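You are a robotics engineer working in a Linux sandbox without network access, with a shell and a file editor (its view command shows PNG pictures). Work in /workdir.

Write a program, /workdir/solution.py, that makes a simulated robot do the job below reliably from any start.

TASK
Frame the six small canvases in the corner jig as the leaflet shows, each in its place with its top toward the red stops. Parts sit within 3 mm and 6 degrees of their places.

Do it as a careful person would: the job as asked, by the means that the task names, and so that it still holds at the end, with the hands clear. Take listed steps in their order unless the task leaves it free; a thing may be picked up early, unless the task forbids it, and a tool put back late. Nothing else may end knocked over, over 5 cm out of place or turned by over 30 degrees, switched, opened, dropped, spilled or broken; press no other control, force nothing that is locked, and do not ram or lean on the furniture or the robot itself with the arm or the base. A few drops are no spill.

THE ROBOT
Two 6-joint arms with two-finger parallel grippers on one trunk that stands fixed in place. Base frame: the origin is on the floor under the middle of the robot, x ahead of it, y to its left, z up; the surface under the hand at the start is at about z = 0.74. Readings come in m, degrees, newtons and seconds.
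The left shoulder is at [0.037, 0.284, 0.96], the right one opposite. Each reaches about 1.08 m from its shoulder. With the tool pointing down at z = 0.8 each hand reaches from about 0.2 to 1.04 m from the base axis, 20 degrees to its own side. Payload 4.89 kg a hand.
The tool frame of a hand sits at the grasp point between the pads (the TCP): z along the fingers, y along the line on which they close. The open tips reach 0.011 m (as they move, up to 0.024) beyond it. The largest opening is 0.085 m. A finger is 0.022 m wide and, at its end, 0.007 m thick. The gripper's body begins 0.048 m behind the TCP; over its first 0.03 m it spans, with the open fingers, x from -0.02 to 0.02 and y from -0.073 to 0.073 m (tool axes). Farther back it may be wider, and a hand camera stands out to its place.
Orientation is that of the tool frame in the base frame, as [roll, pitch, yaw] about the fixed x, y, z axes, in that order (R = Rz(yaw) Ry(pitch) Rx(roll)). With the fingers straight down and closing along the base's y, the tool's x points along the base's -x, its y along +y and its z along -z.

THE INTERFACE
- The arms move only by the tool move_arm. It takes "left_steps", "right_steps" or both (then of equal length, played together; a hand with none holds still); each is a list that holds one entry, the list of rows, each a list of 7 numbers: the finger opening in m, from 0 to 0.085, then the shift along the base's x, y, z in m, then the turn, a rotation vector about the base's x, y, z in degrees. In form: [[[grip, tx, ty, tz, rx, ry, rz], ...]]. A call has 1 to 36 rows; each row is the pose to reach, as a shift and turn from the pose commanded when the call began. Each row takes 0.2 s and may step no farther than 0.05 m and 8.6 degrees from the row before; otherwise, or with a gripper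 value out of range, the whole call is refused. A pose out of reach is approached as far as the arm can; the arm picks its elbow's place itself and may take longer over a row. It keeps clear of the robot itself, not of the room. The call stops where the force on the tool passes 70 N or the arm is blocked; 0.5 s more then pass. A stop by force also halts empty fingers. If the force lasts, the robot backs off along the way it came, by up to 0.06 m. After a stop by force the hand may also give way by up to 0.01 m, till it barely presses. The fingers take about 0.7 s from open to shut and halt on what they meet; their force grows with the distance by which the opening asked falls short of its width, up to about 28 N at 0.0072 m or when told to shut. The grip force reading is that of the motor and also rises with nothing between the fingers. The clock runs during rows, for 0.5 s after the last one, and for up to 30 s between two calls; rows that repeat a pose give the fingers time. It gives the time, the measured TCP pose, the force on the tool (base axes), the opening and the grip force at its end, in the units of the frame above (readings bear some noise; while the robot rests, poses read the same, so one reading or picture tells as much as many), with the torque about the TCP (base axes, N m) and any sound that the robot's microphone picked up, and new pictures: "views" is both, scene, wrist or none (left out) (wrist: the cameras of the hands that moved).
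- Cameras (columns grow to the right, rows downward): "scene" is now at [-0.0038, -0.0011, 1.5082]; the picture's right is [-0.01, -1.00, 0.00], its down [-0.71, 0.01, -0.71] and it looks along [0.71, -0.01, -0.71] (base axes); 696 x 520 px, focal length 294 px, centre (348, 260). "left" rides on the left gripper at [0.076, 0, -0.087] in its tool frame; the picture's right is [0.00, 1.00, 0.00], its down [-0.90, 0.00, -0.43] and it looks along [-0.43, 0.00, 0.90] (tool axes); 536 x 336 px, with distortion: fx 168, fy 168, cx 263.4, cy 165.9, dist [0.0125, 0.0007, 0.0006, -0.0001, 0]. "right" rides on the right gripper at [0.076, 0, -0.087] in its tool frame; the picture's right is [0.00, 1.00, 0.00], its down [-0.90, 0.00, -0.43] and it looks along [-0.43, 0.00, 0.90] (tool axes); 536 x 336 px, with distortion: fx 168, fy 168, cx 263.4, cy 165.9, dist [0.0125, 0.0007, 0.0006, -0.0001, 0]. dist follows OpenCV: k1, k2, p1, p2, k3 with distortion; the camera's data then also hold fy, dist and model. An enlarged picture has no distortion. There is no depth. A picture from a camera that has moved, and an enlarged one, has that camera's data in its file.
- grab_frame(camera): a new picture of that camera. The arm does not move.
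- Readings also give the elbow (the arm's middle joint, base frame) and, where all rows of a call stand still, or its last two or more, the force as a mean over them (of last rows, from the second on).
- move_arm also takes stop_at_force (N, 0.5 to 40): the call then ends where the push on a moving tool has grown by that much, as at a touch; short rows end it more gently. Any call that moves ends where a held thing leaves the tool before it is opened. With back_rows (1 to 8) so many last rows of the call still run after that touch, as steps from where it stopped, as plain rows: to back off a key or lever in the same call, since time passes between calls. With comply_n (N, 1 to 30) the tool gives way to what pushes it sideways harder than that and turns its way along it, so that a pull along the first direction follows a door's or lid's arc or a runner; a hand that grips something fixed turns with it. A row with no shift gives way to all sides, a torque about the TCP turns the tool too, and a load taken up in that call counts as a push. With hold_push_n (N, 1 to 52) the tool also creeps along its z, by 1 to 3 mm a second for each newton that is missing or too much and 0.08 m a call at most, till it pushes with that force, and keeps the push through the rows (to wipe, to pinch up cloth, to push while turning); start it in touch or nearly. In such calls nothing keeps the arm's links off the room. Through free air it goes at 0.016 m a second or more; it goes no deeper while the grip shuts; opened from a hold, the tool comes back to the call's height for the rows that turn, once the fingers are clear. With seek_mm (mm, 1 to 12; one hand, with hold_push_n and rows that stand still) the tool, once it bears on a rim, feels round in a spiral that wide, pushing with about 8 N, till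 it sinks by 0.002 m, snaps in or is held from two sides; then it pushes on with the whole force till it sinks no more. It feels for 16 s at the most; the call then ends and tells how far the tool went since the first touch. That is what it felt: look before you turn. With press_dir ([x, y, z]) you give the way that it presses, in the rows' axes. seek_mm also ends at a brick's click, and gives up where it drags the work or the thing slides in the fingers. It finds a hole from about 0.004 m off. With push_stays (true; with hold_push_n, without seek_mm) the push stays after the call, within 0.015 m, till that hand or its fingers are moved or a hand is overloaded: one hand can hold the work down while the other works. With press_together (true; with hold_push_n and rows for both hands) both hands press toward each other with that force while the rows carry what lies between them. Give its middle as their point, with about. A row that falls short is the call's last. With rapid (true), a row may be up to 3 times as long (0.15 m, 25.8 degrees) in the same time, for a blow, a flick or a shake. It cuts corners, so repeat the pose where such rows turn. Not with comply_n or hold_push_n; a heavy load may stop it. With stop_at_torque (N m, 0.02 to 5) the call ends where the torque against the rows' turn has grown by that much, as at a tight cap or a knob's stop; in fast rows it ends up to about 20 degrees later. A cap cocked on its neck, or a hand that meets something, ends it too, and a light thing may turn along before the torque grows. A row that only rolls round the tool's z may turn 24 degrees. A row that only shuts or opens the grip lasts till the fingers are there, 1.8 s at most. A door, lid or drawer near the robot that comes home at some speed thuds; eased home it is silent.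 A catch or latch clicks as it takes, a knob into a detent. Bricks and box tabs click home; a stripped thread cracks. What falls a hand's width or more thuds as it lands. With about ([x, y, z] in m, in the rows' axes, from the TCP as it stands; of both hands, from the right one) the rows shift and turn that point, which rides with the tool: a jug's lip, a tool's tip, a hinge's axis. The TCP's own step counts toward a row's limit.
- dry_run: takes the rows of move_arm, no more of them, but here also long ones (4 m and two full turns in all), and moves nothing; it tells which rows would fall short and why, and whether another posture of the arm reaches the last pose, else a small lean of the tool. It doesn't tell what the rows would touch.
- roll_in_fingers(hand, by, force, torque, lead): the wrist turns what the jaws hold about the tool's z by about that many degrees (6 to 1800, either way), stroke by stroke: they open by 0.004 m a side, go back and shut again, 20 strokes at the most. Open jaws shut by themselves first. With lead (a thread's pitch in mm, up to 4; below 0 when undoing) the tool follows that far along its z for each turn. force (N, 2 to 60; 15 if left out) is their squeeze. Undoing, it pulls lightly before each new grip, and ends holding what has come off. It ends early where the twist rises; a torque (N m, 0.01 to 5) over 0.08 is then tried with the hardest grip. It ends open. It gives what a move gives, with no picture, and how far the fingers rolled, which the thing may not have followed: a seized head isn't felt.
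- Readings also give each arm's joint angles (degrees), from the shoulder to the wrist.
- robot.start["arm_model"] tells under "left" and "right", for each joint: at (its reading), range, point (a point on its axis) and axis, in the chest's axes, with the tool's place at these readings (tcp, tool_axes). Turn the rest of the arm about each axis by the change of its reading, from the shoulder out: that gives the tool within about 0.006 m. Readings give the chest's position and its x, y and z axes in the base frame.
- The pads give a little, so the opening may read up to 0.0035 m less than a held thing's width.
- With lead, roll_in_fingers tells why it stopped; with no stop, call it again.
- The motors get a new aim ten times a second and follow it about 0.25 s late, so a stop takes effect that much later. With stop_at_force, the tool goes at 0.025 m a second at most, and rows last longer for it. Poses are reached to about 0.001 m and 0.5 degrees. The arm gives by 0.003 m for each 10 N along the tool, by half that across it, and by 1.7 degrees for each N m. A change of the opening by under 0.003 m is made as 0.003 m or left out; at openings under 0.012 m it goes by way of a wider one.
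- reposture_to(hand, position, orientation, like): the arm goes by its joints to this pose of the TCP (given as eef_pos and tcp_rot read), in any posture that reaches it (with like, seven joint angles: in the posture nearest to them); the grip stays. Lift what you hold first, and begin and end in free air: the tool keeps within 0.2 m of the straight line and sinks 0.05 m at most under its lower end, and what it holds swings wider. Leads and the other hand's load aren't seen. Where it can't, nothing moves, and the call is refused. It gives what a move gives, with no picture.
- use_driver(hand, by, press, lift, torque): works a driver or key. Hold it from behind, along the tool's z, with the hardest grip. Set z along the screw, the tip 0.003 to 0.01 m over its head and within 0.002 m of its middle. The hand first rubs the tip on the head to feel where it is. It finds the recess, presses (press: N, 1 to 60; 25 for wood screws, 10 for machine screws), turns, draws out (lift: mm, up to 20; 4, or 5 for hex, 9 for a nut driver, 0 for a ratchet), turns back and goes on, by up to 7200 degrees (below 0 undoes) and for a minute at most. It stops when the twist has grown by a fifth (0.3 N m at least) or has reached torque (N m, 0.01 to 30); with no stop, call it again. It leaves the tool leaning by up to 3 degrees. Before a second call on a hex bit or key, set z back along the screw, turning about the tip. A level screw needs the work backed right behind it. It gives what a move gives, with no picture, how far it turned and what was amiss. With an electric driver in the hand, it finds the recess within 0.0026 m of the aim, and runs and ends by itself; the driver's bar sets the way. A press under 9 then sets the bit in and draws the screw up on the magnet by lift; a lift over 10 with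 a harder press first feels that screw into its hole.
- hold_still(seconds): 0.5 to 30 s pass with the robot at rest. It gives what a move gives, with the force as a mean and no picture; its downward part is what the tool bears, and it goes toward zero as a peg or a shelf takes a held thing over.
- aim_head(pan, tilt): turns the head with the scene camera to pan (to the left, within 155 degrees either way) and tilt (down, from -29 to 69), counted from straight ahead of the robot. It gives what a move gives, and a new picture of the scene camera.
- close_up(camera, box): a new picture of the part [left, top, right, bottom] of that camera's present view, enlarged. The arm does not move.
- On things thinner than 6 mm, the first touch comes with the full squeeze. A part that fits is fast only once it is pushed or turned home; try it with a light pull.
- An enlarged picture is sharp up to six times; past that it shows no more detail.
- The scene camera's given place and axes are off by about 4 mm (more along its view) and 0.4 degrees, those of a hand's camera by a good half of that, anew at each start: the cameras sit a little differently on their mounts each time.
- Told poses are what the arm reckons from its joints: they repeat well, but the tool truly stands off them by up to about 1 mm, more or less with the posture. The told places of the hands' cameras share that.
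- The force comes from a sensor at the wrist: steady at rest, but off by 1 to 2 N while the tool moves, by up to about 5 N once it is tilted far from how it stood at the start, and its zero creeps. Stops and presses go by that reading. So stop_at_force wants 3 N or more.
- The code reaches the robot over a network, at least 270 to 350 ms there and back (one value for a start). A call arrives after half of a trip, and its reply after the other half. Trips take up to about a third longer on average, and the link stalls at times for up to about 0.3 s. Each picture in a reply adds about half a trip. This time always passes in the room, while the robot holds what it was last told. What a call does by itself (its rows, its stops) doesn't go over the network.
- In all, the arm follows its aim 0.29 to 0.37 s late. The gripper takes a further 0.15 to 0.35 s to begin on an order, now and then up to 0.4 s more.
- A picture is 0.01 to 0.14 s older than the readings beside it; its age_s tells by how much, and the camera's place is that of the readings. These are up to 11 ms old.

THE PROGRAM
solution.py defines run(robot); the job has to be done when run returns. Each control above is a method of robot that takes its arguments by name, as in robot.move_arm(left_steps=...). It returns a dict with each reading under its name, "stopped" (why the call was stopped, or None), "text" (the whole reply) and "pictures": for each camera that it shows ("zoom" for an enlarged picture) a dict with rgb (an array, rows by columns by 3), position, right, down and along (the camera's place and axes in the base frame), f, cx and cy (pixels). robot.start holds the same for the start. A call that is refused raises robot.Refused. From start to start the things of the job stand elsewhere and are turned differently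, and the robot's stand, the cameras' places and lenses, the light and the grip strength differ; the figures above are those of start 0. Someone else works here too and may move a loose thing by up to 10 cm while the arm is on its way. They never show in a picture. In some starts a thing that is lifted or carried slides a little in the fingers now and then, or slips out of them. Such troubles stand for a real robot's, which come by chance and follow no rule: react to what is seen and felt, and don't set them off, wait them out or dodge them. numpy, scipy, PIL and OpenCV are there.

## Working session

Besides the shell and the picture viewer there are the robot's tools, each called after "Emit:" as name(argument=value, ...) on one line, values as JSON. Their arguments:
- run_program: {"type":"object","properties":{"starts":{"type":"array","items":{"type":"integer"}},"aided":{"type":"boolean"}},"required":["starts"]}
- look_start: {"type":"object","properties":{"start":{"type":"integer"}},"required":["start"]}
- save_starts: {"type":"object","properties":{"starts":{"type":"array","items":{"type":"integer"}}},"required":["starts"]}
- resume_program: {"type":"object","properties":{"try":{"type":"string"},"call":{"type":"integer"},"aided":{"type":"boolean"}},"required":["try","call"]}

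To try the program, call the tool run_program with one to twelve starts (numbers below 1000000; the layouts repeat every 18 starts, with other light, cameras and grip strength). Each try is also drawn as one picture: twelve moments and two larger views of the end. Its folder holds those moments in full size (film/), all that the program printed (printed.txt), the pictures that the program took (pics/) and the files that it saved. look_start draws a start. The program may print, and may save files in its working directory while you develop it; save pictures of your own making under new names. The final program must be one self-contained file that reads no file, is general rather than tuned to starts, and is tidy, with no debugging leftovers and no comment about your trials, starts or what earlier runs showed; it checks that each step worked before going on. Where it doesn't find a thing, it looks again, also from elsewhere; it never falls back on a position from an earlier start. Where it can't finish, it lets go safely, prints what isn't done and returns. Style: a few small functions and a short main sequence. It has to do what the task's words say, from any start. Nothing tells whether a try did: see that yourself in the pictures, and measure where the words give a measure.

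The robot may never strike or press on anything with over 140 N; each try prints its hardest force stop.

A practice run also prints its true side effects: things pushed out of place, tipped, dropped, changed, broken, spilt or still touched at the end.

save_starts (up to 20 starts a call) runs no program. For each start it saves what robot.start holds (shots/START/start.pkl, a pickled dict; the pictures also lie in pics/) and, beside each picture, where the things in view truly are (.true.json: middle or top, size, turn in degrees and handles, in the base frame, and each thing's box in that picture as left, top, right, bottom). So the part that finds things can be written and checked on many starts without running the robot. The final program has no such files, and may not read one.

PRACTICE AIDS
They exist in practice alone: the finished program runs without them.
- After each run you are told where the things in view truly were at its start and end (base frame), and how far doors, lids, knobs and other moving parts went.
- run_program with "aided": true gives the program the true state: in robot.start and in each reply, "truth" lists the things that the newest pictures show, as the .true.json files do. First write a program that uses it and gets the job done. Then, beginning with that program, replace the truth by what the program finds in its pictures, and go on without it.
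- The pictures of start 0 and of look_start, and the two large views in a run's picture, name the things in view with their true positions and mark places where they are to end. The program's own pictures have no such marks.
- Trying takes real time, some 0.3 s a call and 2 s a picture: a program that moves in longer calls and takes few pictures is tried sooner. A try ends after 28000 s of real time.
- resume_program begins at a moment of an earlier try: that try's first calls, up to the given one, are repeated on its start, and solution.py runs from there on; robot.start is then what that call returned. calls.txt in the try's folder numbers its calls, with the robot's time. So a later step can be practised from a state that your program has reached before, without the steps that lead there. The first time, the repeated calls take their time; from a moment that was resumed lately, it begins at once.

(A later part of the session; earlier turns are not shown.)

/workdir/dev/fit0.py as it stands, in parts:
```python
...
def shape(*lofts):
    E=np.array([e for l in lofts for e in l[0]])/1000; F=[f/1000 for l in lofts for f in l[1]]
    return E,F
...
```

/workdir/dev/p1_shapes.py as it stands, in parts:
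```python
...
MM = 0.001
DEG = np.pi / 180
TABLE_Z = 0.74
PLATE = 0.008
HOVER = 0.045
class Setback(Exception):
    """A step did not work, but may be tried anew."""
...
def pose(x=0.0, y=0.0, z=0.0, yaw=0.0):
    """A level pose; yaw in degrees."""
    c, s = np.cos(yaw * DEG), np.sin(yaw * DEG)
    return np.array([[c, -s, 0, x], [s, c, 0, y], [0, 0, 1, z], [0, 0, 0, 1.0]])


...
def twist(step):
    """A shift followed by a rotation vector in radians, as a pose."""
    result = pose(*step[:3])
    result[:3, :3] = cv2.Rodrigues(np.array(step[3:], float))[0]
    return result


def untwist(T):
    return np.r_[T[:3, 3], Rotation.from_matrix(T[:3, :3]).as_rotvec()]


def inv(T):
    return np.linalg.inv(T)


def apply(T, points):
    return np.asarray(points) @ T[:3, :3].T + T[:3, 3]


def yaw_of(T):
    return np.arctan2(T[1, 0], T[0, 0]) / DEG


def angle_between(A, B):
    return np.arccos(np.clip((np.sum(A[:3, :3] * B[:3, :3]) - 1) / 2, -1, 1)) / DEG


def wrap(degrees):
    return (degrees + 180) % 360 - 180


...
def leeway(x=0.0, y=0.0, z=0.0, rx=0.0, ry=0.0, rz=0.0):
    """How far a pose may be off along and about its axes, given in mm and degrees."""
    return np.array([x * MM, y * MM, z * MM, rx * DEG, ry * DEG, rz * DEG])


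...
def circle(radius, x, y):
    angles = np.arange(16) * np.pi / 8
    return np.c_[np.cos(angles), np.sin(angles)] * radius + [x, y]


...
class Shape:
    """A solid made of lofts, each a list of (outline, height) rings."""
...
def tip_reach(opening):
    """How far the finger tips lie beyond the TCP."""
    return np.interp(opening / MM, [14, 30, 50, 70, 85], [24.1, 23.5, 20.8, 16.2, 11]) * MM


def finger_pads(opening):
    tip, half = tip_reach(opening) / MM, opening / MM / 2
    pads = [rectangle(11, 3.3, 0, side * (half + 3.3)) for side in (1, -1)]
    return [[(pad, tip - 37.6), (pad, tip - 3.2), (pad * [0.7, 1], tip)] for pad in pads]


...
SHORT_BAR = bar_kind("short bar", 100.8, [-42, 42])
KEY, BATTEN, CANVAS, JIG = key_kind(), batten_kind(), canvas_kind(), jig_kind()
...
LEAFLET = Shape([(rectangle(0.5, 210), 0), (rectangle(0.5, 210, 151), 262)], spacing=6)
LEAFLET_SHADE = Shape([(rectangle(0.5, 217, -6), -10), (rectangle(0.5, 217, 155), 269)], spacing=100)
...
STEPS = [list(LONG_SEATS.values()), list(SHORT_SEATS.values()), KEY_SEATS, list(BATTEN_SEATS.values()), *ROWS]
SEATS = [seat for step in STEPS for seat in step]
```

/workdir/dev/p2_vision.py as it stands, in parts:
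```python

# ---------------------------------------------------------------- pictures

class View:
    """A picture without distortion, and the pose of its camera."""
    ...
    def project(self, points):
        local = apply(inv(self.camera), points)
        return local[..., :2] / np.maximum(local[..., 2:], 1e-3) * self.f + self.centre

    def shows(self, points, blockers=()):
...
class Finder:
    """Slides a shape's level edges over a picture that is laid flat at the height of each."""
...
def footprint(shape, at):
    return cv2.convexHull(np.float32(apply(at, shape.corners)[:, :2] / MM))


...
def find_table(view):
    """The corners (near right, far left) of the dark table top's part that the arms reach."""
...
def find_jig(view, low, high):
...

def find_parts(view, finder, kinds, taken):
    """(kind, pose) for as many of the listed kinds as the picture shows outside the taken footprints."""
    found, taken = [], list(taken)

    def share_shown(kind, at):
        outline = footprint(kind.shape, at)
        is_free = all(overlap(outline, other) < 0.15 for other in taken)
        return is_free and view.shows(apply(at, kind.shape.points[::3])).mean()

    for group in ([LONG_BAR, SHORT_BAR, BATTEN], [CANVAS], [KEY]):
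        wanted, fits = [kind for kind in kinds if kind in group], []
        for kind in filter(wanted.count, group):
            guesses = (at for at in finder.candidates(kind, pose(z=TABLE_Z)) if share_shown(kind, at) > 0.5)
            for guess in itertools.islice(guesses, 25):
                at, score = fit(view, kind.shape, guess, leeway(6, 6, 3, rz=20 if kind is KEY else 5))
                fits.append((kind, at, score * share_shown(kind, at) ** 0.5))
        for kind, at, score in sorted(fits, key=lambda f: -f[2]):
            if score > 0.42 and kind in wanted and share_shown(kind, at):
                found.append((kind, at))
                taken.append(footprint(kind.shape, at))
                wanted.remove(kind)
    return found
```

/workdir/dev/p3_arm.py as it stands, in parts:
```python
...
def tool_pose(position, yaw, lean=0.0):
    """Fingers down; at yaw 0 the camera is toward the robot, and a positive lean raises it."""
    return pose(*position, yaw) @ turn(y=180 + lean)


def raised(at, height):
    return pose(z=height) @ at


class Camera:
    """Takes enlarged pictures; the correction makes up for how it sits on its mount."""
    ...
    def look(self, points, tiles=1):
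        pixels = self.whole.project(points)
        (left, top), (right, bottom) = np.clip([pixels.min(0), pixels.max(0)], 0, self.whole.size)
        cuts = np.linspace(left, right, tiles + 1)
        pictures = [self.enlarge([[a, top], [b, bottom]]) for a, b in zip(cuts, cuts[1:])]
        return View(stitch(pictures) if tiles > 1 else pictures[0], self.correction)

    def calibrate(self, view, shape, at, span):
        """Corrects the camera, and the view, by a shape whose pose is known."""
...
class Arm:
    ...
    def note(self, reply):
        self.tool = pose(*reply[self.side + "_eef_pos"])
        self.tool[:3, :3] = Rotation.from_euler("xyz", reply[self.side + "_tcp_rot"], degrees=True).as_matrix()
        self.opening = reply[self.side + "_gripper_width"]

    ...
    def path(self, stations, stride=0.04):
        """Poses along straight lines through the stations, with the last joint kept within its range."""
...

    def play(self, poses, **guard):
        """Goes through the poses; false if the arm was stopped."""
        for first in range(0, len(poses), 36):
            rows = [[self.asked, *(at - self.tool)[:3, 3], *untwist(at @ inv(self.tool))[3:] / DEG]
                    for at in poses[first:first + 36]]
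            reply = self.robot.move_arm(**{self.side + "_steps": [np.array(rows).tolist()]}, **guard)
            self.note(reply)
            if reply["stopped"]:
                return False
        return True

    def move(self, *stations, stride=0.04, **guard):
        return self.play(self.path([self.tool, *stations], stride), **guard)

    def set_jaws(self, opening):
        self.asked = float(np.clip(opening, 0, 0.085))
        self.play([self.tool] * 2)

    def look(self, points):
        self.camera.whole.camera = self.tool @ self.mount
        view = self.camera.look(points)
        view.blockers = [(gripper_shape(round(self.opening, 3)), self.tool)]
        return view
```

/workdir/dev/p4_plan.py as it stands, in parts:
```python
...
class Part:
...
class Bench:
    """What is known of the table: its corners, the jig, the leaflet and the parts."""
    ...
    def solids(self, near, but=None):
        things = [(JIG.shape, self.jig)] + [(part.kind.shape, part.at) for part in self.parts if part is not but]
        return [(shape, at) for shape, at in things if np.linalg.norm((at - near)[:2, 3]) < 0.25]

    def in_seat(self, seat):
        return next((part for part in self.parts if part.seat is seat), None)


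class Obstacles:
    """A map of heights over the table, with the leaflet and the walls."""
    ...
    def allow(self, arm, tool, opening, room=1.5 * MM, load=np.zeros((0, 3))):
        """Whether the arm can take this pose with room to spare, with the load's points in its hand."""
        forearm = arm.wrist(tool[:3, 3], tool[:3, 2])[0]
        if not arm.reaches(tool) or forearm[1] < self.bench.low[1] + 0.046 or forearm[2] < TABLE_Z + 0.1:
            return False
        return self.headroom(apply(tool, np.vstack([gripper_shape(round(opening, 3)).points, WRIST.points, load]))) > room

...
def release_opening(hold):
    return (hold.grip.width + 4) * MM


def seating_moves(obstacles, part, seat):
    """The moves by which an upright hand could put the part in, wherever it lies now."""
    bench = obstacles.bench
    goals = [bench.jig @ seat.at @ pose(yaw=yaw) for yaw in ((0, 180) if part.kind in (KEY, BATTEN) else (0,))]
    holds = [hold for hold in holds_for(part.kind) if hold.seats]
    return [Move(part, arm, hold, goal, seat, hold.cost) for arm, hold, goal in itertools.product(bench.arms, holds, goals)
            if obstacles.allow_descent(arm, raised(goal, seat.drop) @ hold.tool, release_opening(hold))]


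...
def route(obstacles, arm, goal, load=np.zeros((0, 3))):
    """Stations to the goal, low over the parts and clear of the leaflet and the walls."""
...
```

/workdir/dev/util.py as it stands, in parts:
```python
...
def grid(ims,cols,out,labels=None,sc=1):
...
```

```bash
cd /workdir/dev
cat > p5_task.py <<'EOF'

# ---------------------------------------------------------------- looking

def box_around(at, kind, margin):
    low, high = kind.shape.corners.min(0) - margin, kind.shape.corners.max(0) + margin
    return apply(at, list(itertools.product(*zip(low, high))))


def table_view(bench):
    corners = itertools.product(*zip(np.r_[bench.low - 0.03, TABLE_Z], np.r_[bench.high + 0.02, TABLE_Z + 0.03]))
    return bench.head.look(np.array(list(corners)), tiles=3)


def measure_room(bench, picture):
    whole = View(picture, bench.head.correction)
    bench.leaflet = fit(whole, LEAFLET, bench.jig @ pose(0.16, 0, -PLATE), leeway(60, 130, rz=8))[0]


def set_up(bench):
    """Finds the table and the jig, and checks the three cameras: those of the hands by their own
    fingers, that of the head by the jig as the hands see it."""
    for arm in bench.arms:
        arm.asked = 0.085
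        arm.move(arm.home)
    picture = bench.robot.aim_head(pan=-4, tilt=46)["pictures"]["scene"]
    bench.head = Camera(bench.robot, "scene", picture)
    bench.low, bench.high = find_table(View(picture))
    overview = table_view(bench)
    bench.jig = find_jig(overview, bench.low, bench.high)[0]
    for arm in bench.arms:
        arm.move(tool_pose(apply(bench.jig, (-0.05, 0, 0.08)), 0))
        pads = Shape(*finger_pads(arm.opening), spacing=1)
        view = arm.look(apply(arm.tool, pads.corners * 1.15))
        view.blockers = []
        arm.camera.calibrate(view, pads, arm.tool, leeway(6, 6, 6, rz=0.8))
        bench.jig, score = fit(arm.look(box_around(bench.jig, JIG, 0.01)), JIG.shape, bench.jig, leeway(25, 25, 1, rz=2))
        arm.move(arm.home)
    bench.head.calibrate(overview, JIG.shape, bench.jig, leeway(0, 0, 8, 1.5, 1.5, 1.2))
    bench.low, bench.high = find_table(overview)
    measure_room(bench, picture)
    take_stock(bench, overview)


def take_stock(bench, view):
    """Finds the parts that are not yet in the frame."""
    bench.parts = [part for part in bench.parts if part.seat]
    view.blockers = [(LEAFLET_SHADE, bench.leaflet)]
    kinds = [seat.kind for seat in SEATS if not bench.in_seat(seat)]
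    finder = Finder(view, bench.low - 0.02, bench.high + 0.02)
    bench.parts += [Part(kind, at) for kind, at in find_parts(view, finder, kinds, [footprint(JIG.shape, bench.jig)])]
    name_canvases(bench, view)


def refit(bench, view, part, span, extra=()):
    return fit(view, part.kind.shape, part.at, span, [*bench.solids(part.at, part), *extra])


def measure_seat(bench, view, move, held):
    """Where the part belongs, going by how the parts that carry it lie now."""
    if not move.seat.supports:
        jig, score = fit(view, JIG.shape, bench.jig, leeway(3, 3, 0.5, rz=0.5), [*bench.solids(bench.jig, move.part)[1:], held])
        return jig @ inv(bench.jig) @ move.goal
    goals = []
    for seat in move.seat.supports:
        support = bench.in_seat(seat)
        others = [solid for solid in bench.solids(support.at, support) if solid[1] is not move.part.at]
        at, score = fit(view, support.kind.shape, support.at, leeway(3, 3, 0.5, rz=1), [*others, held])
        if score < 0.25:
            raise Setback(f"the {seat.name} is not where it was put")
        nominal = bench.jig @ seat.at
        nominal = min(nominal, nominal @ pose(yaw=180), key=lambda n: angle_between(n, at))
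        goals.append(untwist(inv(move.goal) @ at @ inv(nominal) @ move.goal))
    return move.goal @ twist(np.mean(goals, 0))


def measure_hold(arm, view, kind, in_hand):
    """How the part sits in the fingers, as its pose in the tool frame."""
    tips = inv(in_hand) @ pose(z=tip_reach(arm.opening) - 4 * MM)
    at, score = fit(view, kind.shape, arm.tool @ in_hand, leeway(4, 1, 1, 0.5, 2, 4 if kind is KEY else 1.5), pivot=tips)
    if score < 0.25:
        raise Setback(f"the {kind.name} is not seen in the fingers")
    return inv(arm.tool) @ at


# ---------------------------------------------------------------- handling

def travel(bench, arm, goal, part=None, in_hand=None):
    load = apply(in_hand, part.kind.shape.points[::3]) if part else np.zeros((0, 3))
    if not arm.move(*route(Obstacles(bench, part), arm, goal, load)[1:]):
        raise Setback("the arm was stopped on its way")


def park(bench, arms):
    for arm in arms:
        if np.linalg.norm((arm.tool - arm.home)[:3, 3]) > 0.02:
            travel(bench, arm, arm.home)


def take_up(bench, move):
    """Grips the part and lifts it; gives its pose in the tool frame."""
    arm, part, hold = move.arm, move.part, move.hold
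    park(bench, [other for other in bench.arms if other is not arm])
    arm.asked = hold.opening
    travel(bench, arm, raised(part.at @ hold.tool, HOVER))
    view = arm.look(box_around(part.at, part.kind, 0.012))
    at, score = refit(bench, view, part, leeway(10, 10, 1, rz=25 if part.kind is KEY else 6))
    if score < 0.35:
        raise Setback(f"the {part.kind.name} is no longer where it was")
    part.at = at
    grasp = at @ hold.tool
    arm.move(raised(grasp, 0.028))
    if not arm.move(grasp, stride=0.005, stop_at_force=6):
        raise Setback("the fingers met something")
    arm.move(grasp)
    in_hand = inv(arm.tool) @ at
    arm.set_jaws(0)
    if not hold.grip.width * MM - 0.005 < arm.opening < hold.opening - 0.004:
        raise Setback(f"the {part.kind.name} was not gripped")
    arm.move(raised(arm.tool, HOVER), stride=0.012)
    return in_hand


def let_go(arm, opening):
    arm.set_jaws(opening)
    arm.move(raised(arm.tool, HOVER), stride=0.012)


def set_down(bench, move, in_hand):
    arm, part = move.arm, move.part
    tool = move.goal @ inv(in_hand)
    travel(bench, arm, raised(tool, HOVER), part, in_hand)
    arm.move(raised(tool, 0.012))
    arm.move(raised(tool, -0.002), stride=0.003, stop_at_force=4)
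    part.at = move.goal
    let_go(arm, move.hold.opening)
    view = arm.look(box_around(part.at, part.kind, 0.015))
    part.at, score = refit(bench, view, part, leeway(12, 12, 1, rz=abs(move.hold.skew) + 10))
    if score < 0.35:
        raise Setback(f"the {part.kind.name} is not where it was set down")


def put_in(bench, move, in_hand):
    arm, part, seat, goal = move.arm, move.part, move.seat, move.goal
    travel(bench, arm, raised(goal, HOVER) @ inv(in_hand), part, in_hand)
    aside = {KEY: 0.03, CANVAS: 0.05}.get(part.kind, 0)
    obstacles = Obstacles(bench, part)
    places = [raised(goal, 0.034) @ inv(in_hand) @ pose(-share * aside) for share in (1, 0.6, 0.3, 0)]
    arm.move(next((tool for tool in places if obstacles.allow(arm, tool, arm.opening, 0.008)), places[-1]))
    view = arm.look(np.vstack([box_around(goal, part.kind, 0.025), box_around(arm.tool @ in_hand, part.kind, 0.005)]))
    in_hand = measure_hold(arm, view, part.kind, in_hand)
    goal = measure_seat(bench, view, move, (part.kind.shape, arm.tool @ in_hand))
    way = [(2.5, 28), (2.5, 13.5), (0, 13)] if part.kind is SHORT_BAR else [(0, 28), (0, 14)]
    stations = [goal @ pose(0, out * MM, up * MM) for out, up in way] + [raised(goal, seat.drop - 1.5 * MM)]
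    arm.move(stations[0] @ inv(in_hand))
    in_hand = measure_hold(arm, arm.look(box_around(arm.tool @ in_hand, part.kind, 0.008)), part.kind, in_hand)
    arm.move(*[at @ inv(in_hand) for at in stations[:-1]], stride=0.004, stop_at_force=8)
    arm.move(stations[-1] @ inv(in_hand), stride=0.002, stop_at_force=12)
    part.at, part.seat = goal, seat
    let_go(arm, release_opening(move.hold))
    view = arm.look(box_around(part.at, part.kind, 0.012))
    at, score = refit(bench, view, part, leeway(4, 4, 6, 3, 3, 4))
    report(part, goal, at, score)


def run(robot):
    bench = Bench(robot)
    set_up(bench)
    for step in STEPS:
        while seats := [seat for seat in step if not bench.in_seat(seat)]:
            move = next_move(bench, seats)
            in_hand = take_up(bench, move)
            (put_in if move.seat else set_down)(bench, move, in_hand)
    park(bench, bench.arms)
EOF
cat > dbg.py <<'EOF'

# ================= debug hooks
import pickle, sys, time, traceback
np.set_printoptions(suppress=True, precision=2, linewidth=200)
DBG={'n':0,'truth':{},'t':0,'log':[],'fits':[]}
def _fmt(T):
    e=untwist(T); return '[%.1f %.1f %.1f|%.1f %.1f %.1f]'%(*(e[:3]*1000),*(e[3:]/DEG))
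class Spy:
    def __init__(s,r): s.r=r; s.start=r.start; s.Refused=r.Refused; s.calls=0
    def __getattr__(s,name):
        def f(**k):
            r=getattr(s.r,name)(**k); s.calls+=1; DBG['t']=r.get('t',DBG['t'])
            if r.get('truth') and r.get('pictures'): DBG['last']=r['truth']; DBG.setdefault('all',[]).extend(r['truth'])
            if name=='move_arm' and (r['stopped'] or 'stop_at_force' in k or 'hold_push_n' in k):
                side='left' if 'left_steps' in k else 'right'
                print('   #%d guard'%s.calls,k.get('stop_at_force'),'z %.4f'%r[side+'_eef_pos'][2],r[side+'_force'],str(r['stopped'])[:70] if r['stopped'] else '', [l for l in r['text'].split('\n') if 'sound' in l.lower() or 'heard' in l.lower()] or '')
            return r
        return f
_fit=fit
def fit(view,shape,guess,span,blockers=(),pivot=np.eye(4)):
    at,sc=_fit(view,shape,guess,span,blockers,pivot)
    who=sys._getframe(1).f_code.co_name
    if who=='refit': who=sys._getframe(2).f_code.co_name
    if who not in('find_parts','<genexpr>','<listcomp>'):
        DBG['n']+=1
        print('   fit%d'%DBG['n'],who,'%.2f'%sc,_fmt(inv(guess)@at),'f%d'%view.f)
        img=(np.clip(view.rgb/255.*1.2,0,1)**.8*255).astype(np.uint8).copy()
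        k=2 if img.shape[1]<700 else 1
        img=cv2.resize(img,None,fx=k,fy=k,interpolation=cv2.INTER_CUBIC)
        p=apply(at,shape.points); p=p[view.shows(p,[(shape,at),*blockers])]
        for x,y in (view.project(p)+.5)*k-.5: cv2.circle(img,(int(x*8+.5),int(y*8+.5)),7,(0,255,0),-1,cv2.LINE_AA,3)
        cv2.imwrite('fit%03d.jpg'%DBG['n'],img[:,:,::-1])
        if who in('take_up','set_down','put_in','check_seated') and shape is CANVAS.shape:
            DBG['fits'].append(dict(who=who,rgb=view.rgb,camera=view.camera,f=view.f,centre=view.centre,at=at,truth=DBG.get('last'),tool=view.blockers[0][1] if view.blockers else None))
    return at,sc
def report(part,goal,at,score): pass
if 'name_canvases' not in globals():
  def name_canvases(bench,view):
    T=[t for t in DBG['all'] if 'canvas' in t.get('name','') and 'centre' in t]
    for p in bench.parts:
        if p.kind is CANVAS and not p.seat:
            t=min(T[::-1],key=lambda t:np.linalg.norm(p.at[:2,3]-t['centre'][:2])); p.motif=t['name'].split()[0]
            if abs(wrap(yaw_of(p.at)-t['yaw']))>90: p.at=p.at@pose(yaw=180)
_next=next_move
def next_move(bench,seats,*a):
    m=_next(bench,seats,*a); DBG['bench']=bench
    print('t%d #%d'%(DBG['t'],bench.robot.calls),m.part.motif or m.part.kind.name,m.arm.side,'from',m.part.at[:2,3].round(3).tolist(),'w',m.hold.grip.width,'lean',round(np.arcsin(m.hold.tool[2,0])/DEG),'skew',m.hold.skew,'to',(inv(bench.jig)@m.goal)[:2,3].round(3).tolist(),'' if m.seat else 'STAGE')
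    return m
_jaws=Arm.set_jaws
def _sj(self,o):
    _jaws(self,o)
    if o==0: print('   jaws %.1f'%(self.opening*1000))
Arm.set_jaws=_sj
_init=Setback.__init__
def _si(self,*a): Exception.__init__(self,*a); print('   SETBACK',*a)
Setback.__init__=_si
_run=run
def run(robot):
    spy=Spy(robot)
    try: _run(spy)
    except Setback: traceback.print_exc(limit=-2)
    finally:
        pickle.dump(DBG['fits'],open('fits.pkl','wb'))
        if 'bench' in DBG: print('JIG',DBG['bench'].jig[:3,3].round(4).tolist(),round(yaw_of(DBG['bench'].jig),2))
        print('.\n'*30)
EOF
cat > build.sh <<'EOF'
#!/bin/bash
cd /workdir/dev
cat p1_shapes.py p2_vision.py p3_arm.py p4_plan.py p5_task.py > main.py
if [ -n "$1" ]; then cat main.py "$@" > ../solution.py; else cp main.py ../solution.py; fi
python3 -m py_compile ../solution.py && wc -l main.py
EOF
chmod +x build.sh; ./build.sh dbg.py
```

```text
958 main.py
```

Emit:
run_program(starts=[0], aided=true)

```text
start 0: the program ran to its end; ended at 257 s after 137 calls; force stops 0; side effects: none; picture: runs/009_start0/film.png
truly, at the start (base frame, m): long frame bar middle [0.71, 0.083, 0.752], turned 7.0 degrees; short frame bar middle [0.673, 0.181, 0.752], turned 174.0 degrees; long frame bar middle [0.689, -0.301, 0.752], turned 0.0 degrees; short frame bar middle [0.681, -0.373, 0.752], turned 176.0 degrees; bow tie key middle [0.615, -0.209, 0.747], turned 29.0 degrees; bow tie key middle [0.993, -0.44, 0.747], turned -18.0 degrees; bow tie key middle [0.823, 0.147, 0.747], turned -176.0 degrees; bow tie key middle [0.88, 0.119, 0.747], turned -103.0 degrees; mounting batten middle [0.696, 0.382, 0.748], turned 143.0 degrees; mounting batten middle [0.717, -0.462, 0.748], turned 11.0 degrees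; dandelion canvas middle [0.946, -0.51, 0.751], turned -99.0 degrees; zebra canvas middle [0.881, -0.336, 0.748], turned -103.0 degrees; ladybird canvas middle [0.976, 0.234, 0.751], turned -10.0 degrees; leopard canvas middle [0.939, 0.361, 0.748], turned 149.0 degrees; ginkgo canvas middle [0.895, -0.432, 0.748], turned -87.0 degrees; knot canvas middle [0.867, 0.262, 0.75], turned 72.0 degrees
truly, at the end (base frame, m): long frame bar middle [0.686, -0.105, 0.761], turned -90.0 degrees; short frame bar middle [0.765, -0.2, 0.761], turned 0.0 degrees; long frame bar middle [0.844, -0.105, 0.761], turned 90.0 degrees; short frame bar middle [0.765, -0.01, 0.761], turned -180.0 degrees; bow tie key middle [0.836, -0.192, 0.756], turned 46.0 degrees; bow tie key middle [0.993, -0.44, 0.747], turned -18.0 degrees; bow tie key middle [0.694, -0.192, 0.756], turned 135.0 degrees; bow tie key middle [0.836, -0.018, 0.756], turned -45.0 degrees; mounting batten middle [0.696, 0.382, 0.748], turned 143.0 degrees; mounting batten middle [0.717, -0.462, 0.748], turned 11.0 degrees; dandelion canvas middle [0.946, -0.51, 0.751], turned -99.0 degrees; zebra canvas middle [0.881, -0.336, 0.748], turned -103.0 degrees; ladybird canvas middle [0.976, 0.234, 0.751], turned -10.0 degrees; leopard canvas middle [0.939, 0.361, 0.748], turned 149.0 degrees; ginkgo canvas middle [0.895, -0.432, 0.748], turned -87.0 degrees; knot canvas middle [0.867, 0.262, 0.75], turned 72.0 degrees
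2.2 -0.2 0.0|-0.2 -0.0 0.1] f187
   fit24 measure_seat 0.70 [-0.4 -0.3 0.3|0.0 0.0 0.1] f187
   fit25 measure_hold 0.70 [-0.1 0.0 -0.1|-0.0 0.2 0.1] f183
   #79 guard 8 z 0.7986 [0.3, 0.2, 0.6]  
   #80 guard 12 z 0.7854 [0.4, -0.3, 2.1]  
   fit26 put_in 0.75 [-0.3 -0.6 -1.1|-1.1 0.3 -0.1] f224
t159 #83 bow tie key left from [0.822, 0.148] w 13.6 lean 0 skew 0 to [-0.071, -0.087] 
   fit27 take_up 0.66 [0.4 -0.6 0.0|0.0 0.0 -0.5] f845
   #88 guard 6 z 0.7722 [-0.1, 0.0, 0.7]  
   jaws 13.2
   fit28 measure_hold 0.61 [0.3 -0.4 -0.4|-0.1 0.5 -0.4] f423
   fit29 measure_seat 0.50 [0.2 0.5 0.1|0.0 0.0 0.1] f423
   fit30 measure_seat 0.42 [0.5 0.2 -0.2|0.0 0.0 -0.5] f423
   fit31 measure_hold 0.59 [-0.1 0.1 0.3|0.1 0.0 0.6] f764
   #97 guard 8 z 0.7943 [0.7, 0.9, -0.1]  
   #98 guard 12 z 0.7824 [-0.3, 0.4, 0.1]  
   fit32 put_in 0.61 [0.1 -0.6 0.1|-3.1 -0.1 0.2] f845
t191 #101 bow tie key right from [0.616, -0.208] w 13.6 lean 0 skew 0 to [0.071, -0.087] 
   fit33 take_up 0.72 [-0.8 -0.7 0.1|0.0 0.0 -0.4] f842
   #106 guard 6 z 0.7723 [0.4, -0.4, 1.3]  
   jaws 13.2
   fit34 measure_hold 0.67 [0.2 -0.3 -0.3|0.0 -0.9 -0.1] f420
   fit35 measure_seat 0.74 [-0.4 -0.1 -0.2|0.0 0.0 -0.1] f420
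   fit36 measure_seat 0.62 [-0.2 1.0 0.2|0.0 0.0 -0.2] f420
   fit37 measure_hold 0.67 [0.0 -0.2 -0.9|0.2 1.4 0.3] f764
   #115 guard 8 z 0.7956 [1.2, 0.8, 0.8]  
   #116 guard 12 z 0.7849 [-0.1, -0.4, 0.5]  
   fit38 put_in 0.78 [0.3 -0.4 -0.6|-0.5 -0.9 -0.0] f857
t223 #119 bow tie key left from [0.879, 0.12] w 13.6 lean 0 skew 0 to [0.071, 0.087] 
   fit39 take_up 0.67 [-0.3 -1.2 -0.5|0.0 0.0 -0.9] f833
   #124 guard 6 z 0.7707 [-0.5, 0.5, 0.7]  
   jaws 13.2
   fit40 measure_hold 0.68 [-0.4 0.9 -1.1|0.2 -1.1 -0.1] f473
   fit41 measure_seat 0.52 [-0.9 -0.1 -0.4|0.0 0.0 -0.0] f473
   fit42 measure_seat 0.55 [0.1 -0.3 -0.1|0.0 0.0 -0.7] f473
   fit43 measure_hold 0.67 [-0.5 0.1 -0.1|0.1 0.1 -0.1] f775
   #133 guard 8 z 0.7965 [-0.4, 0.5, -0.7]  
   #134 guard 12 z 0.7838 [0.1, 0.4, 0.2]  
   fit44 put_in 0.63 [0.9 -0.0 0.1|-1.1 0.1 0.5] f858
   SETBACK no bow tie key was found within reach
Traceback (most recent call last):
  File "solution.py", line 1004, in next_move
    m=_next(bench,seats,*a); DBG['bench']=bench
  File "solution.py", line 766, in next_move
    raise Setback(f"no {seats[0].name} was found within reach")
<run_path>.Setback: no bow tie key was found within reach
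JIG [0.7653, -0.1039, 0.7492] 0.22
.
.
.
.
.
.
.
.
.
.
.
.
.
.
.
.
.
.
.
.
.
.
.
.
.
.
.
.
.
.
```

```bash
cd /workdir/runs/009_start0; head -52 printed.txt | cut -c1-150; cd /workdir/dev; sed -i "s/print('.\\\\n'\*30)/print('-'*2600)/" dbg.py; tail -2 dbg.py; sed -i 's/^PLATE = 0.008/PLATE = 0.009/' p1_shapes.py
cat > show.py <<'EOF'
import sys,glob; from util import *
d=sorted(glob.glob('/workdir/runs/'+sys.argv[1]+'*'))[-1]; n=sys.argv[3:]
ims=[cv2.imread(f'{d}/fit{int(i):03d}.jpg')[:,:,::-1] for i in n]
ims=[cv2.resize(i,None,fx=800/i.shape[1],fy=800/i.shape[1],interpolation=cv2.INTER_AREA) for i in ims]
grid(ims,2 if len(n)<=4 else 3,'/tmp/g.png',labels=n,sc=float(sys.argv[2]))
EOF
python3 show.py 009 .7 1 2 7 8 29 30 31 32 44
```

```text
   fit1 calibrate 0.59 [2.8 2.5 -3.4|0.1 -0.0 -0.1] f360
   fit2 set_up 0.75 [4.3 -2.1 0.0|0.0 0.0 0.2] f223
   fit3 calibrate 0.68 [-1.9 -1.7 1.8|0.0 -0.0 -0.1] f356
   fit4 set_up 0.76 [0.5 0.2 1.2|0.0 0.0 0.1] f222
   fit5 calibrate 0.74 [-0.4 0.2 -6.6|0.2 0.2 -0.2] f1052
   fit6 measure_room 0.85 [11.5 2.4 0.0|0.0 0.0 -0.9] f293
t29 #14 long bar left from [0.709, 0.084] w 10 lean 0 skew 0 to [-0.079, 0.0] 
   fit7 take_up 0.83 [-0.9 0.6 -0.3|0.0 0.0 -0.1] f203
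   #18 guard 6 z 0.7751 [-0.4, 0.2, -0.4]  
   jaws 10.1
   fit8 measure_hold 0.64 [-0.0 1.0 -1.1|0.3 0.3 0.1] f182
   fit9 measure_seat 0.72 [-0.5 -1.0 -0.1|0.0 0.0 -0.2] f182
   fit10 measure_hold 0.64 [-0.2 0.5 -0.2|0.1 0.2 -0.2] f180
   #27 guard 8 z 0.7996 [-0.4, 0.4, -0.6]  
   #28 guard 12 z 0.7857 [-0.1, 0.5, 3.1]  
   fit11 put_in 0.66 [-0.3 -0.5 -1.3|-0.5 0.3 0.3] f203
t65 #31 long bar right from [0.69, -0.3] w 10 lean 0 skew 0 to [0.079, 0.0] 
   fit12 take_up 0.87 [0.6 0.7 0.5|0.0 0.0 0.2] f203
   #36 guard 6 z 0.7768 [-0.9, 0.4, 1.3]  
   jaws 10.1
   fit13 measure_hold 0.80 [1.9 0.5 -0.2|0.1 0.0 0.3] f181
   fit14 measure_seat 0.73 [0.2 -2.1 0.6|0.0 0.0 0.1] f181
   fit15 measure_hold 0.77 [-0.1 0.3 -0.2|0.1 -0.1 0.1] f179
   #45 guard 8 z 0.7987 [0.4, 0.7, 0.4]  
   #46 guard 12 z 0.7847 [-0.7, -0.2, 3.4]  
   fit16 put_in 0.74 [-0.0 -0.5 0.1|-0.1 -0.2 -0.1] f202
t99 #49 short bar right from [0.682, -0.372] w 10 lean 0 skew 0 to [0.0, 0.095] 
   fit17 take_up 0.85 [-0.3 -0.4 -0.1|0.0 0.0 0.2] f221
   #53 guard 6 z 0.7755 [0.2, 0.8, 1.2]  
   jaws 10.1
   fit18 measure_hold 0.71 [0.1 0.1 0.1|-0.1 -0.5 0.0] f187
   fit19 measure_seat 0.75 [0.7 -0.5 -0.1|0.0 0.0 0.1] f187
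   fit20 measure_hold 0.72 [-0.3 0.3 0.0|0.0 0.1 -0.1] f184
   #62 guard 8 z 0.7973 [-0.8, 1.0, -0.5]  
   #63 guard 12 z 0.7856 [-0.7, 0.3, 4.7]  
   fit21 put_in 0.79 [0.4 -0.3 0.2|-0.5 -0.4 -0.3] f220
t126 #66 short bar right from [0.673, 0.181] w 10 lean 0 skew 0 to [0.0, -0.095] 
   fit22 take_up 0.87 [2.7 -0.9 0.5|0.0 0.0 0.1] f222
   #70 guard 6 z 0.7753 [0.2, 0.8, 1.0]  
   jaws 10.1
   fit23 measure_hold 0.68 [-2.2 -0.2 0.0|-0.2 -0.0 0.1] f187
   fit24 measure_seat 0.70 [-0.4 -0.3 0.3|0.0 0.0 0.1] f187
   fit25 measure_hold 0.70 [-0.1 0.0 -0.1|-0.0 0.2 0.1] f183
   #79 guard 8 z 0.7986 [0.3, 0.2, 0.6]  
   #80 guard 12 z 0.7854 [0.4, -0.3, 2.1]  
   fit26 put_in 0.75 [-0.3 -0.6 -1.1|-1.1 0.3 -0.1] f224
t159 #83 bow tie key left from [0.822, 0.148] w 13.6 lean 0 skew 0 to [-0.071, -0.087] 
   fit27 take_up 0.66 [0.4 -0.6 0.0|0.0 0.0 -0.5] f845
   #88 guard 6 z 0.7722 [-0.1, 0.0, 0.7]  
   jaws 13.2
   fit28 measure_hold 0.61 [0.3 -0.4 -0.4|-0.1 0.5 -0.4] f423
   fit29 measure_seat 0.50 [0.2 0.5 0.1|0.0 0.0 0.1] f423
        if 'bench' in DBG: print('JIG',DBG['bench'].jig[:3,3].round(4).tolist(),round(yaw_of(DBG['bench'].jig),2))
        print('-'*2600)
```

View /tmp/g.png

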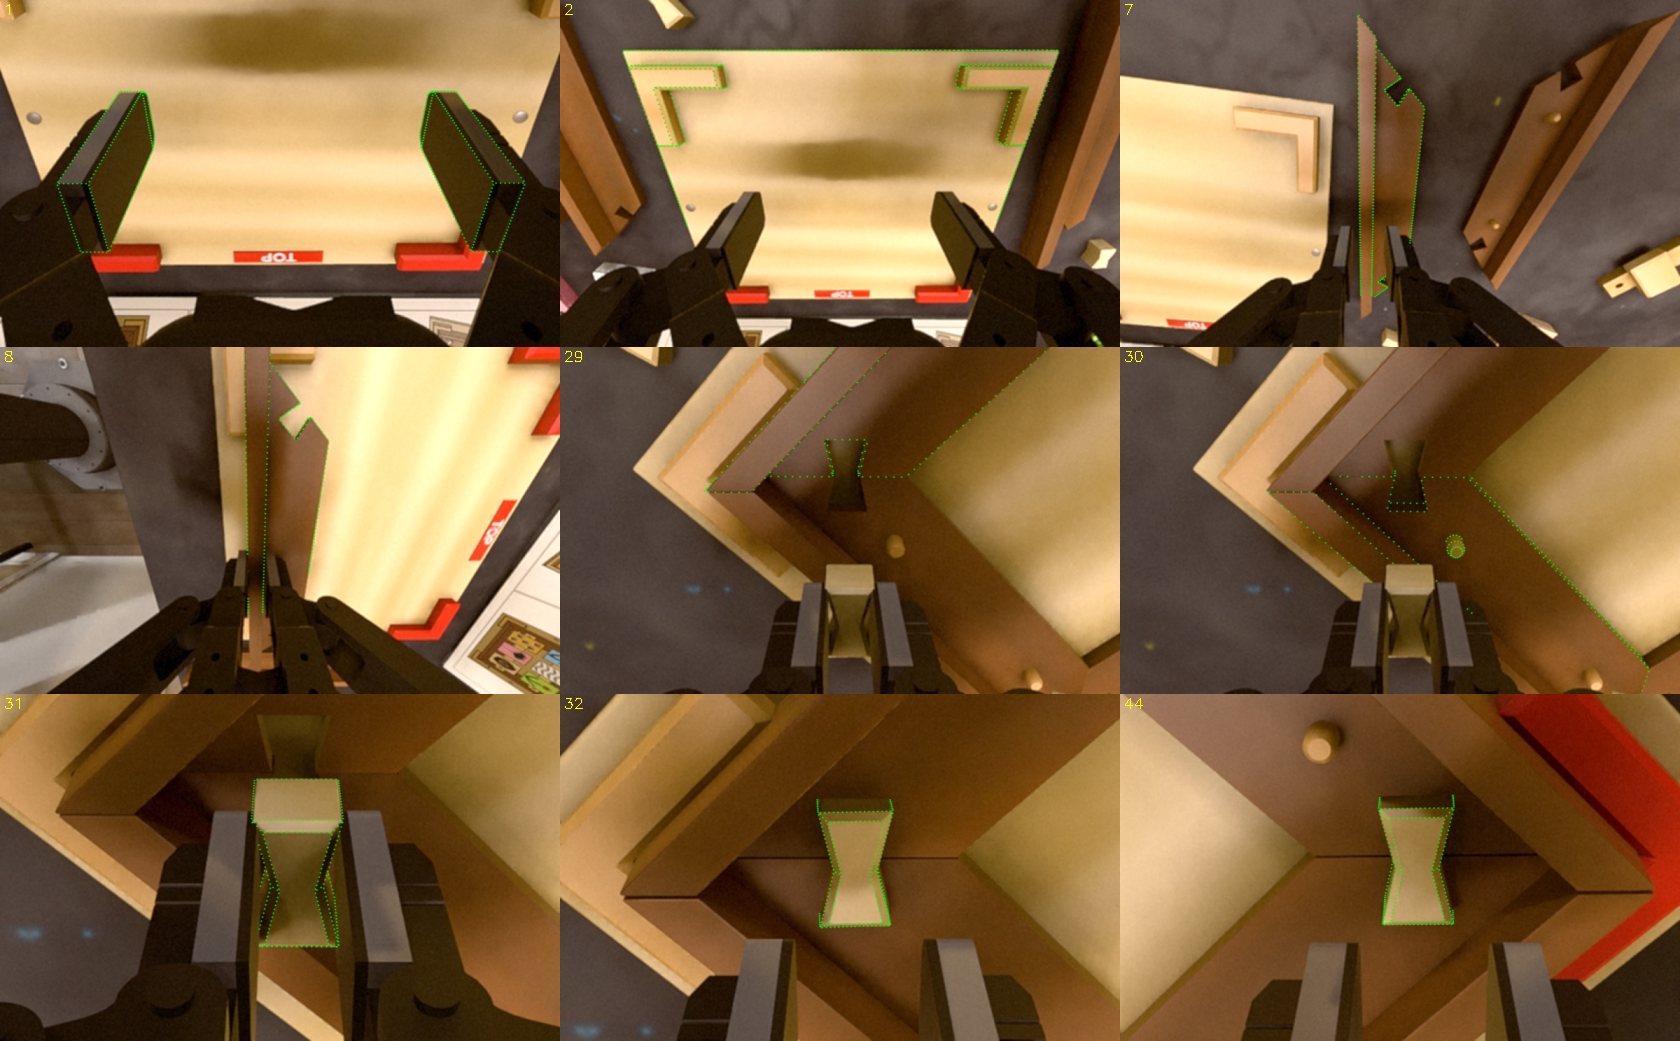

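```bash
cd /workdir/dev; python3 - <<'EOF'
s=open('p4_plan.py').read()
s=s.replace("raised(goal, seat.drop) @ hold.tool, release_opening(hold))]","raised(goal, 0.018) @ hold.tool, release_opening(hold))]")
open('p4_plan.py','w').write(s)
s=open('dbg.py').read()
s=s.replace("""        if 'bench' in DBG: print(""","""        if 'bench' in DBG:
            b=DBG['bench']; pickle.dump((b.low,b.high,b.jig,b.leaflet,[(p.kind.name,p.at,p.motif,SEATS.index(p.seat) if p.seat else None) for p in b.parts],[a.tool for a in b.arms]),open('bench.pkl','wb'))
        if 'bench' in DBG: print(""")
s=s.replace("    m=_next(bench,seats,*a); DBG['bench']=bench","    DBG['bench']=bench; m=_next(bench,seats,*a)")
open('dbg.py','w').write(s)
EOF
./build.sh dbg.py; python3 - <<'EOF'
import cv2
a=cv2.imread('/workdir/runs/009_start0/fit027.jpg'); print(a.shape)
import glob; print(sorted(glob.glob('/workdir/runs/009_start0/pics/*.png'))[20:32])
EOF
```

```text
958 main.py
(664, 1072, 3)
['/workdir/runs/009_start0/pics/076_zoom.png', '/workdir/runs/009_start0/pics/078_zoom.png', '/workdir/runs/009_start0/pics/084_zoom.png', '/workdir/runs/009_start0/pics/087_zoom.png', '/workdir/runs/009_start0/pics/097_zoom.png', '/workdir/runs/009_start0/pics/099_zoom.png', '/workdir/runs/009_start0/pics/105_zoom.png', '/workdir/runs/009_start0/pics/109_zoom.png', '/workdir/runs/009_start0/pics/118_zoom.png', '/workdir/runs/009_start0/pics/120_zoom.png', '/workdir/runs/009_start0/pics/126_zoom.png', '/workdir/runs/009_start0/pics/129_zoom.png']
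```

Emit:
run_program(starts=[0], aided=true)

```text
start 0: the program ran to its end; ended at 59 s after 24 calls; force stops 0; side effects: none; picture: runs/010_start0/film.png
truly, at the start (base frame, m): long frame bar middle [0.71, 0.083, 0.752], turned 7.0 degrees; short frame bar middle [0.673, 0.181, 0.752], turned 174.0 degrees; long frame bar middle [0.689, -0.301, 0.752], turned 0.0 degrees; short frame bar middle [0.681, -0.373, 0.752], turned 176.0 degrees; bow tie key middle [0.615, -0.209, 0.747], turned 29.0 degrees; bow tie key middle [0.993, -0.44, 0.747], turned -18.0 degrees; bow tie key middle [0.823, 0.147, 0.747], turned -176.0 degrees; bow tie key middle [0.88, 0.119, 0.747], turned -103.0 degrees; mounting batten middle [0.696, 0.382, 0.748], turned 143.0 degrees; mounting batten middle [0.717, -0.462, 0.748], turned 11.0 degrees; dandelion canvas middle [0.946, -0.51, 0.751], turned -99.0 degrees; zebra canvas middle [0.881, -0.336, 0.748], turned -103.0 degrees; ladybird canvas middle [0.976, 0.234, 0.751], turned -10.0 degrees; leopard canvas middle [0.939, 0.361, 0.748], turned 149.0 degrees; ginkgo canvas middle [0.895, -0.432, 0.748], turned -87.0 degrees; knot canvas middle [0.867, 0.262, 0.75], turned 72.0 degrees
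truly, at the end (base frame, m): long frame bar middle [0.711, 0.083, 0.752], turned 7.0 degrees; short frame bar middle [0.673, 0.181, 0.752], turned 174.0 degrees; long frame bar middle [0.689, -0.301, 0.752], turned 0.0 degrees; short frame bar middle [0.681, -0.373, 0.752], turned 176.0 degrees; bow tie key middle [0.615, -0.209, 0.747], turned 29.0 degrees; bow tie key middle [0.993, -0.44, 0.747], turned -18.0 degrees; bow tie key middle [0.823, 0.147, 0.747], turned -176.0 degrees; bow tie key middle [0.88, 0.119, 0.747], turned -103.0 degrees; mounting batten middle [0.696, 0.382, 0.748], turned 143.0 degrees; mounting batten middle [0.717, -0.462, 0.748], turned 11.0 degrees; dandelion canvas middle [0.946, -0.51, 0.751], turned -99.0 degrees; zebra canvas middle [0.881, -0.336, 0.748], turned -103.0 degrees; ladybird canvas middle [0.976, 0.234, 0.751], turned -10.0 degrees; leopard canvas middle [0.939, 0.361, 0.748], turned 149.0 degrees; ginkgo canvas middle [0.895, -0.432, 0.748], turned -87.0 degrees; knot canvas middle [0.867, 0.262, 0.75], turned 72.0 degrees
---------------------------------------------------------------------------------------------------------------------------------------------------------------------------------------------------------------------------------------------------------------------------------------------------------------------------------------------------------------------------------------------------------------------------------------------------------------------------------------------------------------------------------------------------------------------------------------------------------------------------------------------------------------------------------------------------------------------------------------------------------------------------------------------------------------------------------------------------------------------------------------------------------------------------------------------------------------------------------------------------------------------------------------------------------------------------------------------------------------------------------------------------------------------------------------------------------------------------------------------------------------------------------------------------------------------------------------------------------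------------------------------------------------------------------------------------------------------------------------------------------------------------------------------------------------------------------------------------------------------------------------------------------------------------------------------------------------------------------------------------------------------------------------------------------------------------------------------------------------------------------------------------------------------------------------------------------------------------------------------------------------------------------------------------------------------------------------------------------------------------------------------------------------------------------------------------------------------------------------------------------------------------------------------------------------------------------------------------------------------------------------------------------------------------------------------------------------------------------------------------------------------------------------------------------------------------------------------------------
```

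```bash
cd /workdir/runs/010_start0; grep -v '^----' printed.txt | tail -22 | cut -c1-170; tail -6 calls.txt | cut -c1-300; cd /workdir/dev; python3 show.py 010 .7 7 8
```

```text
   fit1 calibrate 0.60 [3.6 2.0 -2.8|-0.0 0.0 0.0] f360
   fit2 set_up 0.74 [5.6 -2.0 -0.3|0.0 0.0 0.3] f223
   fit3 calibrate 0.68 [-1.7 -2.0 2.1|0.0 -0.0 -0.0] f356
   fit4 set_up 0.76 [-0.2 0.2 0.8|0.0 0.0 0.1] f221
   fit5 calibrate 0.73 [-0.3 -0.1 -6.9|0.2 0.2 -0.2] f1052
   fit6 measure_room 0.81 [13.3 2.7 0.0|0.0 0.0 -0.9] f293
t30 #14 long bar left from [0.709, 0.084] w 10 lean 0 skew 0 to [-0.079, -0.0] 
   fit7 take_up 0.83 [-1.8 0.4 -0.2|0.0 0.0 0.0] f203
   #18 guard 6 z 0.7768 [-1.0, 0.6, 0.5]  
   jaws 10.1
   #21 guard None z 0.8201 [-0.5, 0.4, 0.1] stopped in row 4 (left hand): the held thing left the tool; the comman 
   fit8 measure_hold 0.14 [2.4 -0.6 0.1|0.0 -0.6 -0.5] f180
   SETBACK the long bar is not seen in the fingers
Traceback (most recent call last):
  File "solution.py", line 935, in put_in
    in_hand = measure_hold(arm, view, part.kind, in_hand)
  File "solution.py", line 866, in measure_hold
    raise Setback(f"the {kind.name} is not seen in the fingers")
<run_path>.Setback: the long bar is not seen in the fingers
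JIG [0.7654, -0.1037, 0.7495] 0.22
19 49.8 s move_arm
20 51.6 s move_arm
21 53.1 s move_arm
22 56.9 s move_arm
23 58.1 s move_arm
24 58.4 s close_up
```

```bash
cd /workdir/dev
python3 - <<'EOF'
s=open('p3_arm.py').read()
a=s.index('    def play('); b=s.index('    def set_jaws')
s=s[:a]+'''    def play(self, poses, **guard):
        """Goes through the poses; tells whether a guarded move ended at a touch."""
        for first in range(0, len(poses), 36):
            rows = [[self.asked, *(at - self.tool)[:3, 3], *untwist(at @ inv(self.tool))[3:] / DEG]
                    for at in poses[first:first + 36]]
            reply = self.robot.move_arm(**{self.side + "_steps": [np.array(rows).tolist()]}, **guard)
            self.note(reply)
            if reply["stopped"] and (not guard or "left the tool" in reply["stopped"]):
                raise Setback(reply["stopped"])
            if reply["stopped"]:
                return True
        return False

    def move(self, *stations, stride=0.04):
        self.play(self.path([self.tool, *stations], stride))

    def feel(self, *stations, stride, force):
        return self.play(self.path([self.tool, *stations], stride), stop_at_force=force)

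'''+s[b:]
open('p3_arm.py','w').write(s)
s=open('p5_task.py').read()
s=s.replace('''    if not arm.move(*route(Obstacles(bench, part), arm, goal, load)[1:]):
        raise Setback("the arm was stopped on its way")
''','''    arm.move(*route(Obstacles(bench, part), arm, goal, load)[1:])
''')
s=s.replace("if not arm.move(grasp, stride=0.005, stop_at_force=6):","if arm.feel(grasp, stride=0.005, force=6):")
s=s.replace("arm.move(raised(tool, -0.002), stride=0.003, stop_at_force=4)","arm.feel(raised(tool, -0.002), stride=0.003, force=4)")
s=s.replace("arm.move(*[at @ inv(in_hand) for at in stations[:-1]], stride=0.004, stop_at_force=8)","arm.feel(*[at @ inv(in_hand) for at in stations[:-1]], stride=0.004, force=8)")
s=s.replace("arm.move(stations[-1] @ inv(in_hand), stride=0.002, stop_at_force=12)","arm.feel(stations[-1] @ inv(in_hand), stride=0.002, force=12)")
a=s.index('def run(robot)')
s=s[:a]+'''def recover(bench):
    for arm in bench.arms:
        if np.linalg.norm((arm.tool - arm.home)[:3, 3]) > 0.02:
            arm.set_jaws(arm.opening + 0.01)
            arm.move(raised(arm.tool, 0.03))
    park(bench, bench.arms)
    take_stock(bench, table_view(bench))


def run(robot):
    bench = Bench(robot)
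    set_up(bench)
    setbacks = 0
    for step in STEPS:
        while seats := [seat for seat in step if not bench.in_seat(seat)]:
            try:
                move = next_move(bench, seats)
                in_hand = take_up(bench, move)
                (put_in if move.seat else set_down)(bench, move, in_hand)
            except Setback:
                setbacks += 1
                if setbacks > 6:
                    raise
                recover(bench)
    park(bench, bench.arms)
'''
open('p5_task.py','w').write(s)
s=open('dbg.py').read()
s=s.replace("print('-'*2600)","print(' '*2600+'.')")
open('dbg.py','w').write(s)
EOF
./build.sh dbg.py
```

```text
978 main.py
```

Emit:
run_program(starts=[0], aided=true)

```text
start 0: the program ran to its end; ended at 591 s after 309 calls; force stops 0; side effects: sm ladybird is still touched; picture: runs/011_start0/film.png
truly, at the start (base frame, m): long frame bar middle [0.71, 0.083, 0.752], turned 7.0 degrees; short frame bar middle [0.673, 0.181, 0.752], turned 174.0 degrees; long frame bar middle [0.689, -0.301, 0.752], turned 0.0 degrees; short frame bar middle [0.681, -0.373, 0.752], turned 176.0 degrees; bow tie key middle [0.615, -0.209, 0.747], turned 29.0 degrees; bow tie key middle [0.993, -0.44, 0.747], turned -18.0 degrees; bow tie key middle [0.823, 0.147, 0.747], turned -176.0 degrees; bow tie key middle [0.88, 0.119, 0.747], turned -103.0 degrees; mounting batten middle [0.696, 0.382, 0.748], turned 143.0 degrees; mounting batten middle [0.717, -0.462, 0.748], turned 11.0 degrees; dandelion canvas middle [0.946, -0.51, 0.751], turned -99.0 degrees; zebra canvas middle [0.881, -0.336, 0.748], turned -103.0 degrees; ladybird canvas middle [0.976, 0.234, 0.751], turned -10.0 degrees;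 leopard canvas middle [0.939, 0.361, 0.748], turned 149.0 degrees; ginkgo canvas middle [0.895, -0.432, 0.748], turned -87.0 degrees; knot canvas middle [0.867, 0.262, 0.75], turned 72.0 degrees
truly, at the end (base frame, m): long frame bar middle [0.686, -0.105, 0.761], turned -90.0 degrees; short frame bar middle [0.765, -0.2, 0.761], turned 0.0 degrees; long frame bar middle [0.844, -0.105, 0.761], turned 90.0 degrees; short frame bar middle [0.765, -0.01, 0.761], turned 180.0 degrees; bow tie key middle [0.836, -0.192, 0.756], turned 45.0 degrees; bow tie key middle [0.836, -0.018, 0.756], turned -45.0 degrees; bow tie key middle [0.694, -0.191, 0.756], turned 136.0 degrees; bow tie key middle [0.694, -0.018, 0.756], turned -135.0 degrees; mounting batten middle [0.724, -0.104, 0.765], turned 90.0 degrees; mounting batten middle [0.808, -0.104, 0.765], turned 90.0 degrees; dandelion canvas middle [0.946, -0.51, 0.751], turned -99.0 degrees; zebra canvas middle [0.807, -0.104, 0.773], turned -90.0 degrees; ladybird canvas middle [0.976, 0.235, 0.751], turned -10.0 degrees; leopard canvas middle [0.939, 0.361, 0.748], turned 149.0 degrees; ginkgo canvas middle [0.895, -0.432, 0.748], turned -87.0 degrees; knot canvas middle [0.867, 0.262, 0.75], turned 72.0 degrees
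                                                                                                                                                                                                                                                                                                                                                                                                                                                                                                                                                                                                                                                                                                                                                                                                                                                                                                                                                                                                                                                                                                                                                                                                                                                                                                                                                                                                                                                                                                                                                                                                                                                                                                                                                                                                                                                                                                                                                                                                                                                                                                                                                                                                                                                                                                                                                                                                                                                                                                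                                                                                                  .
```

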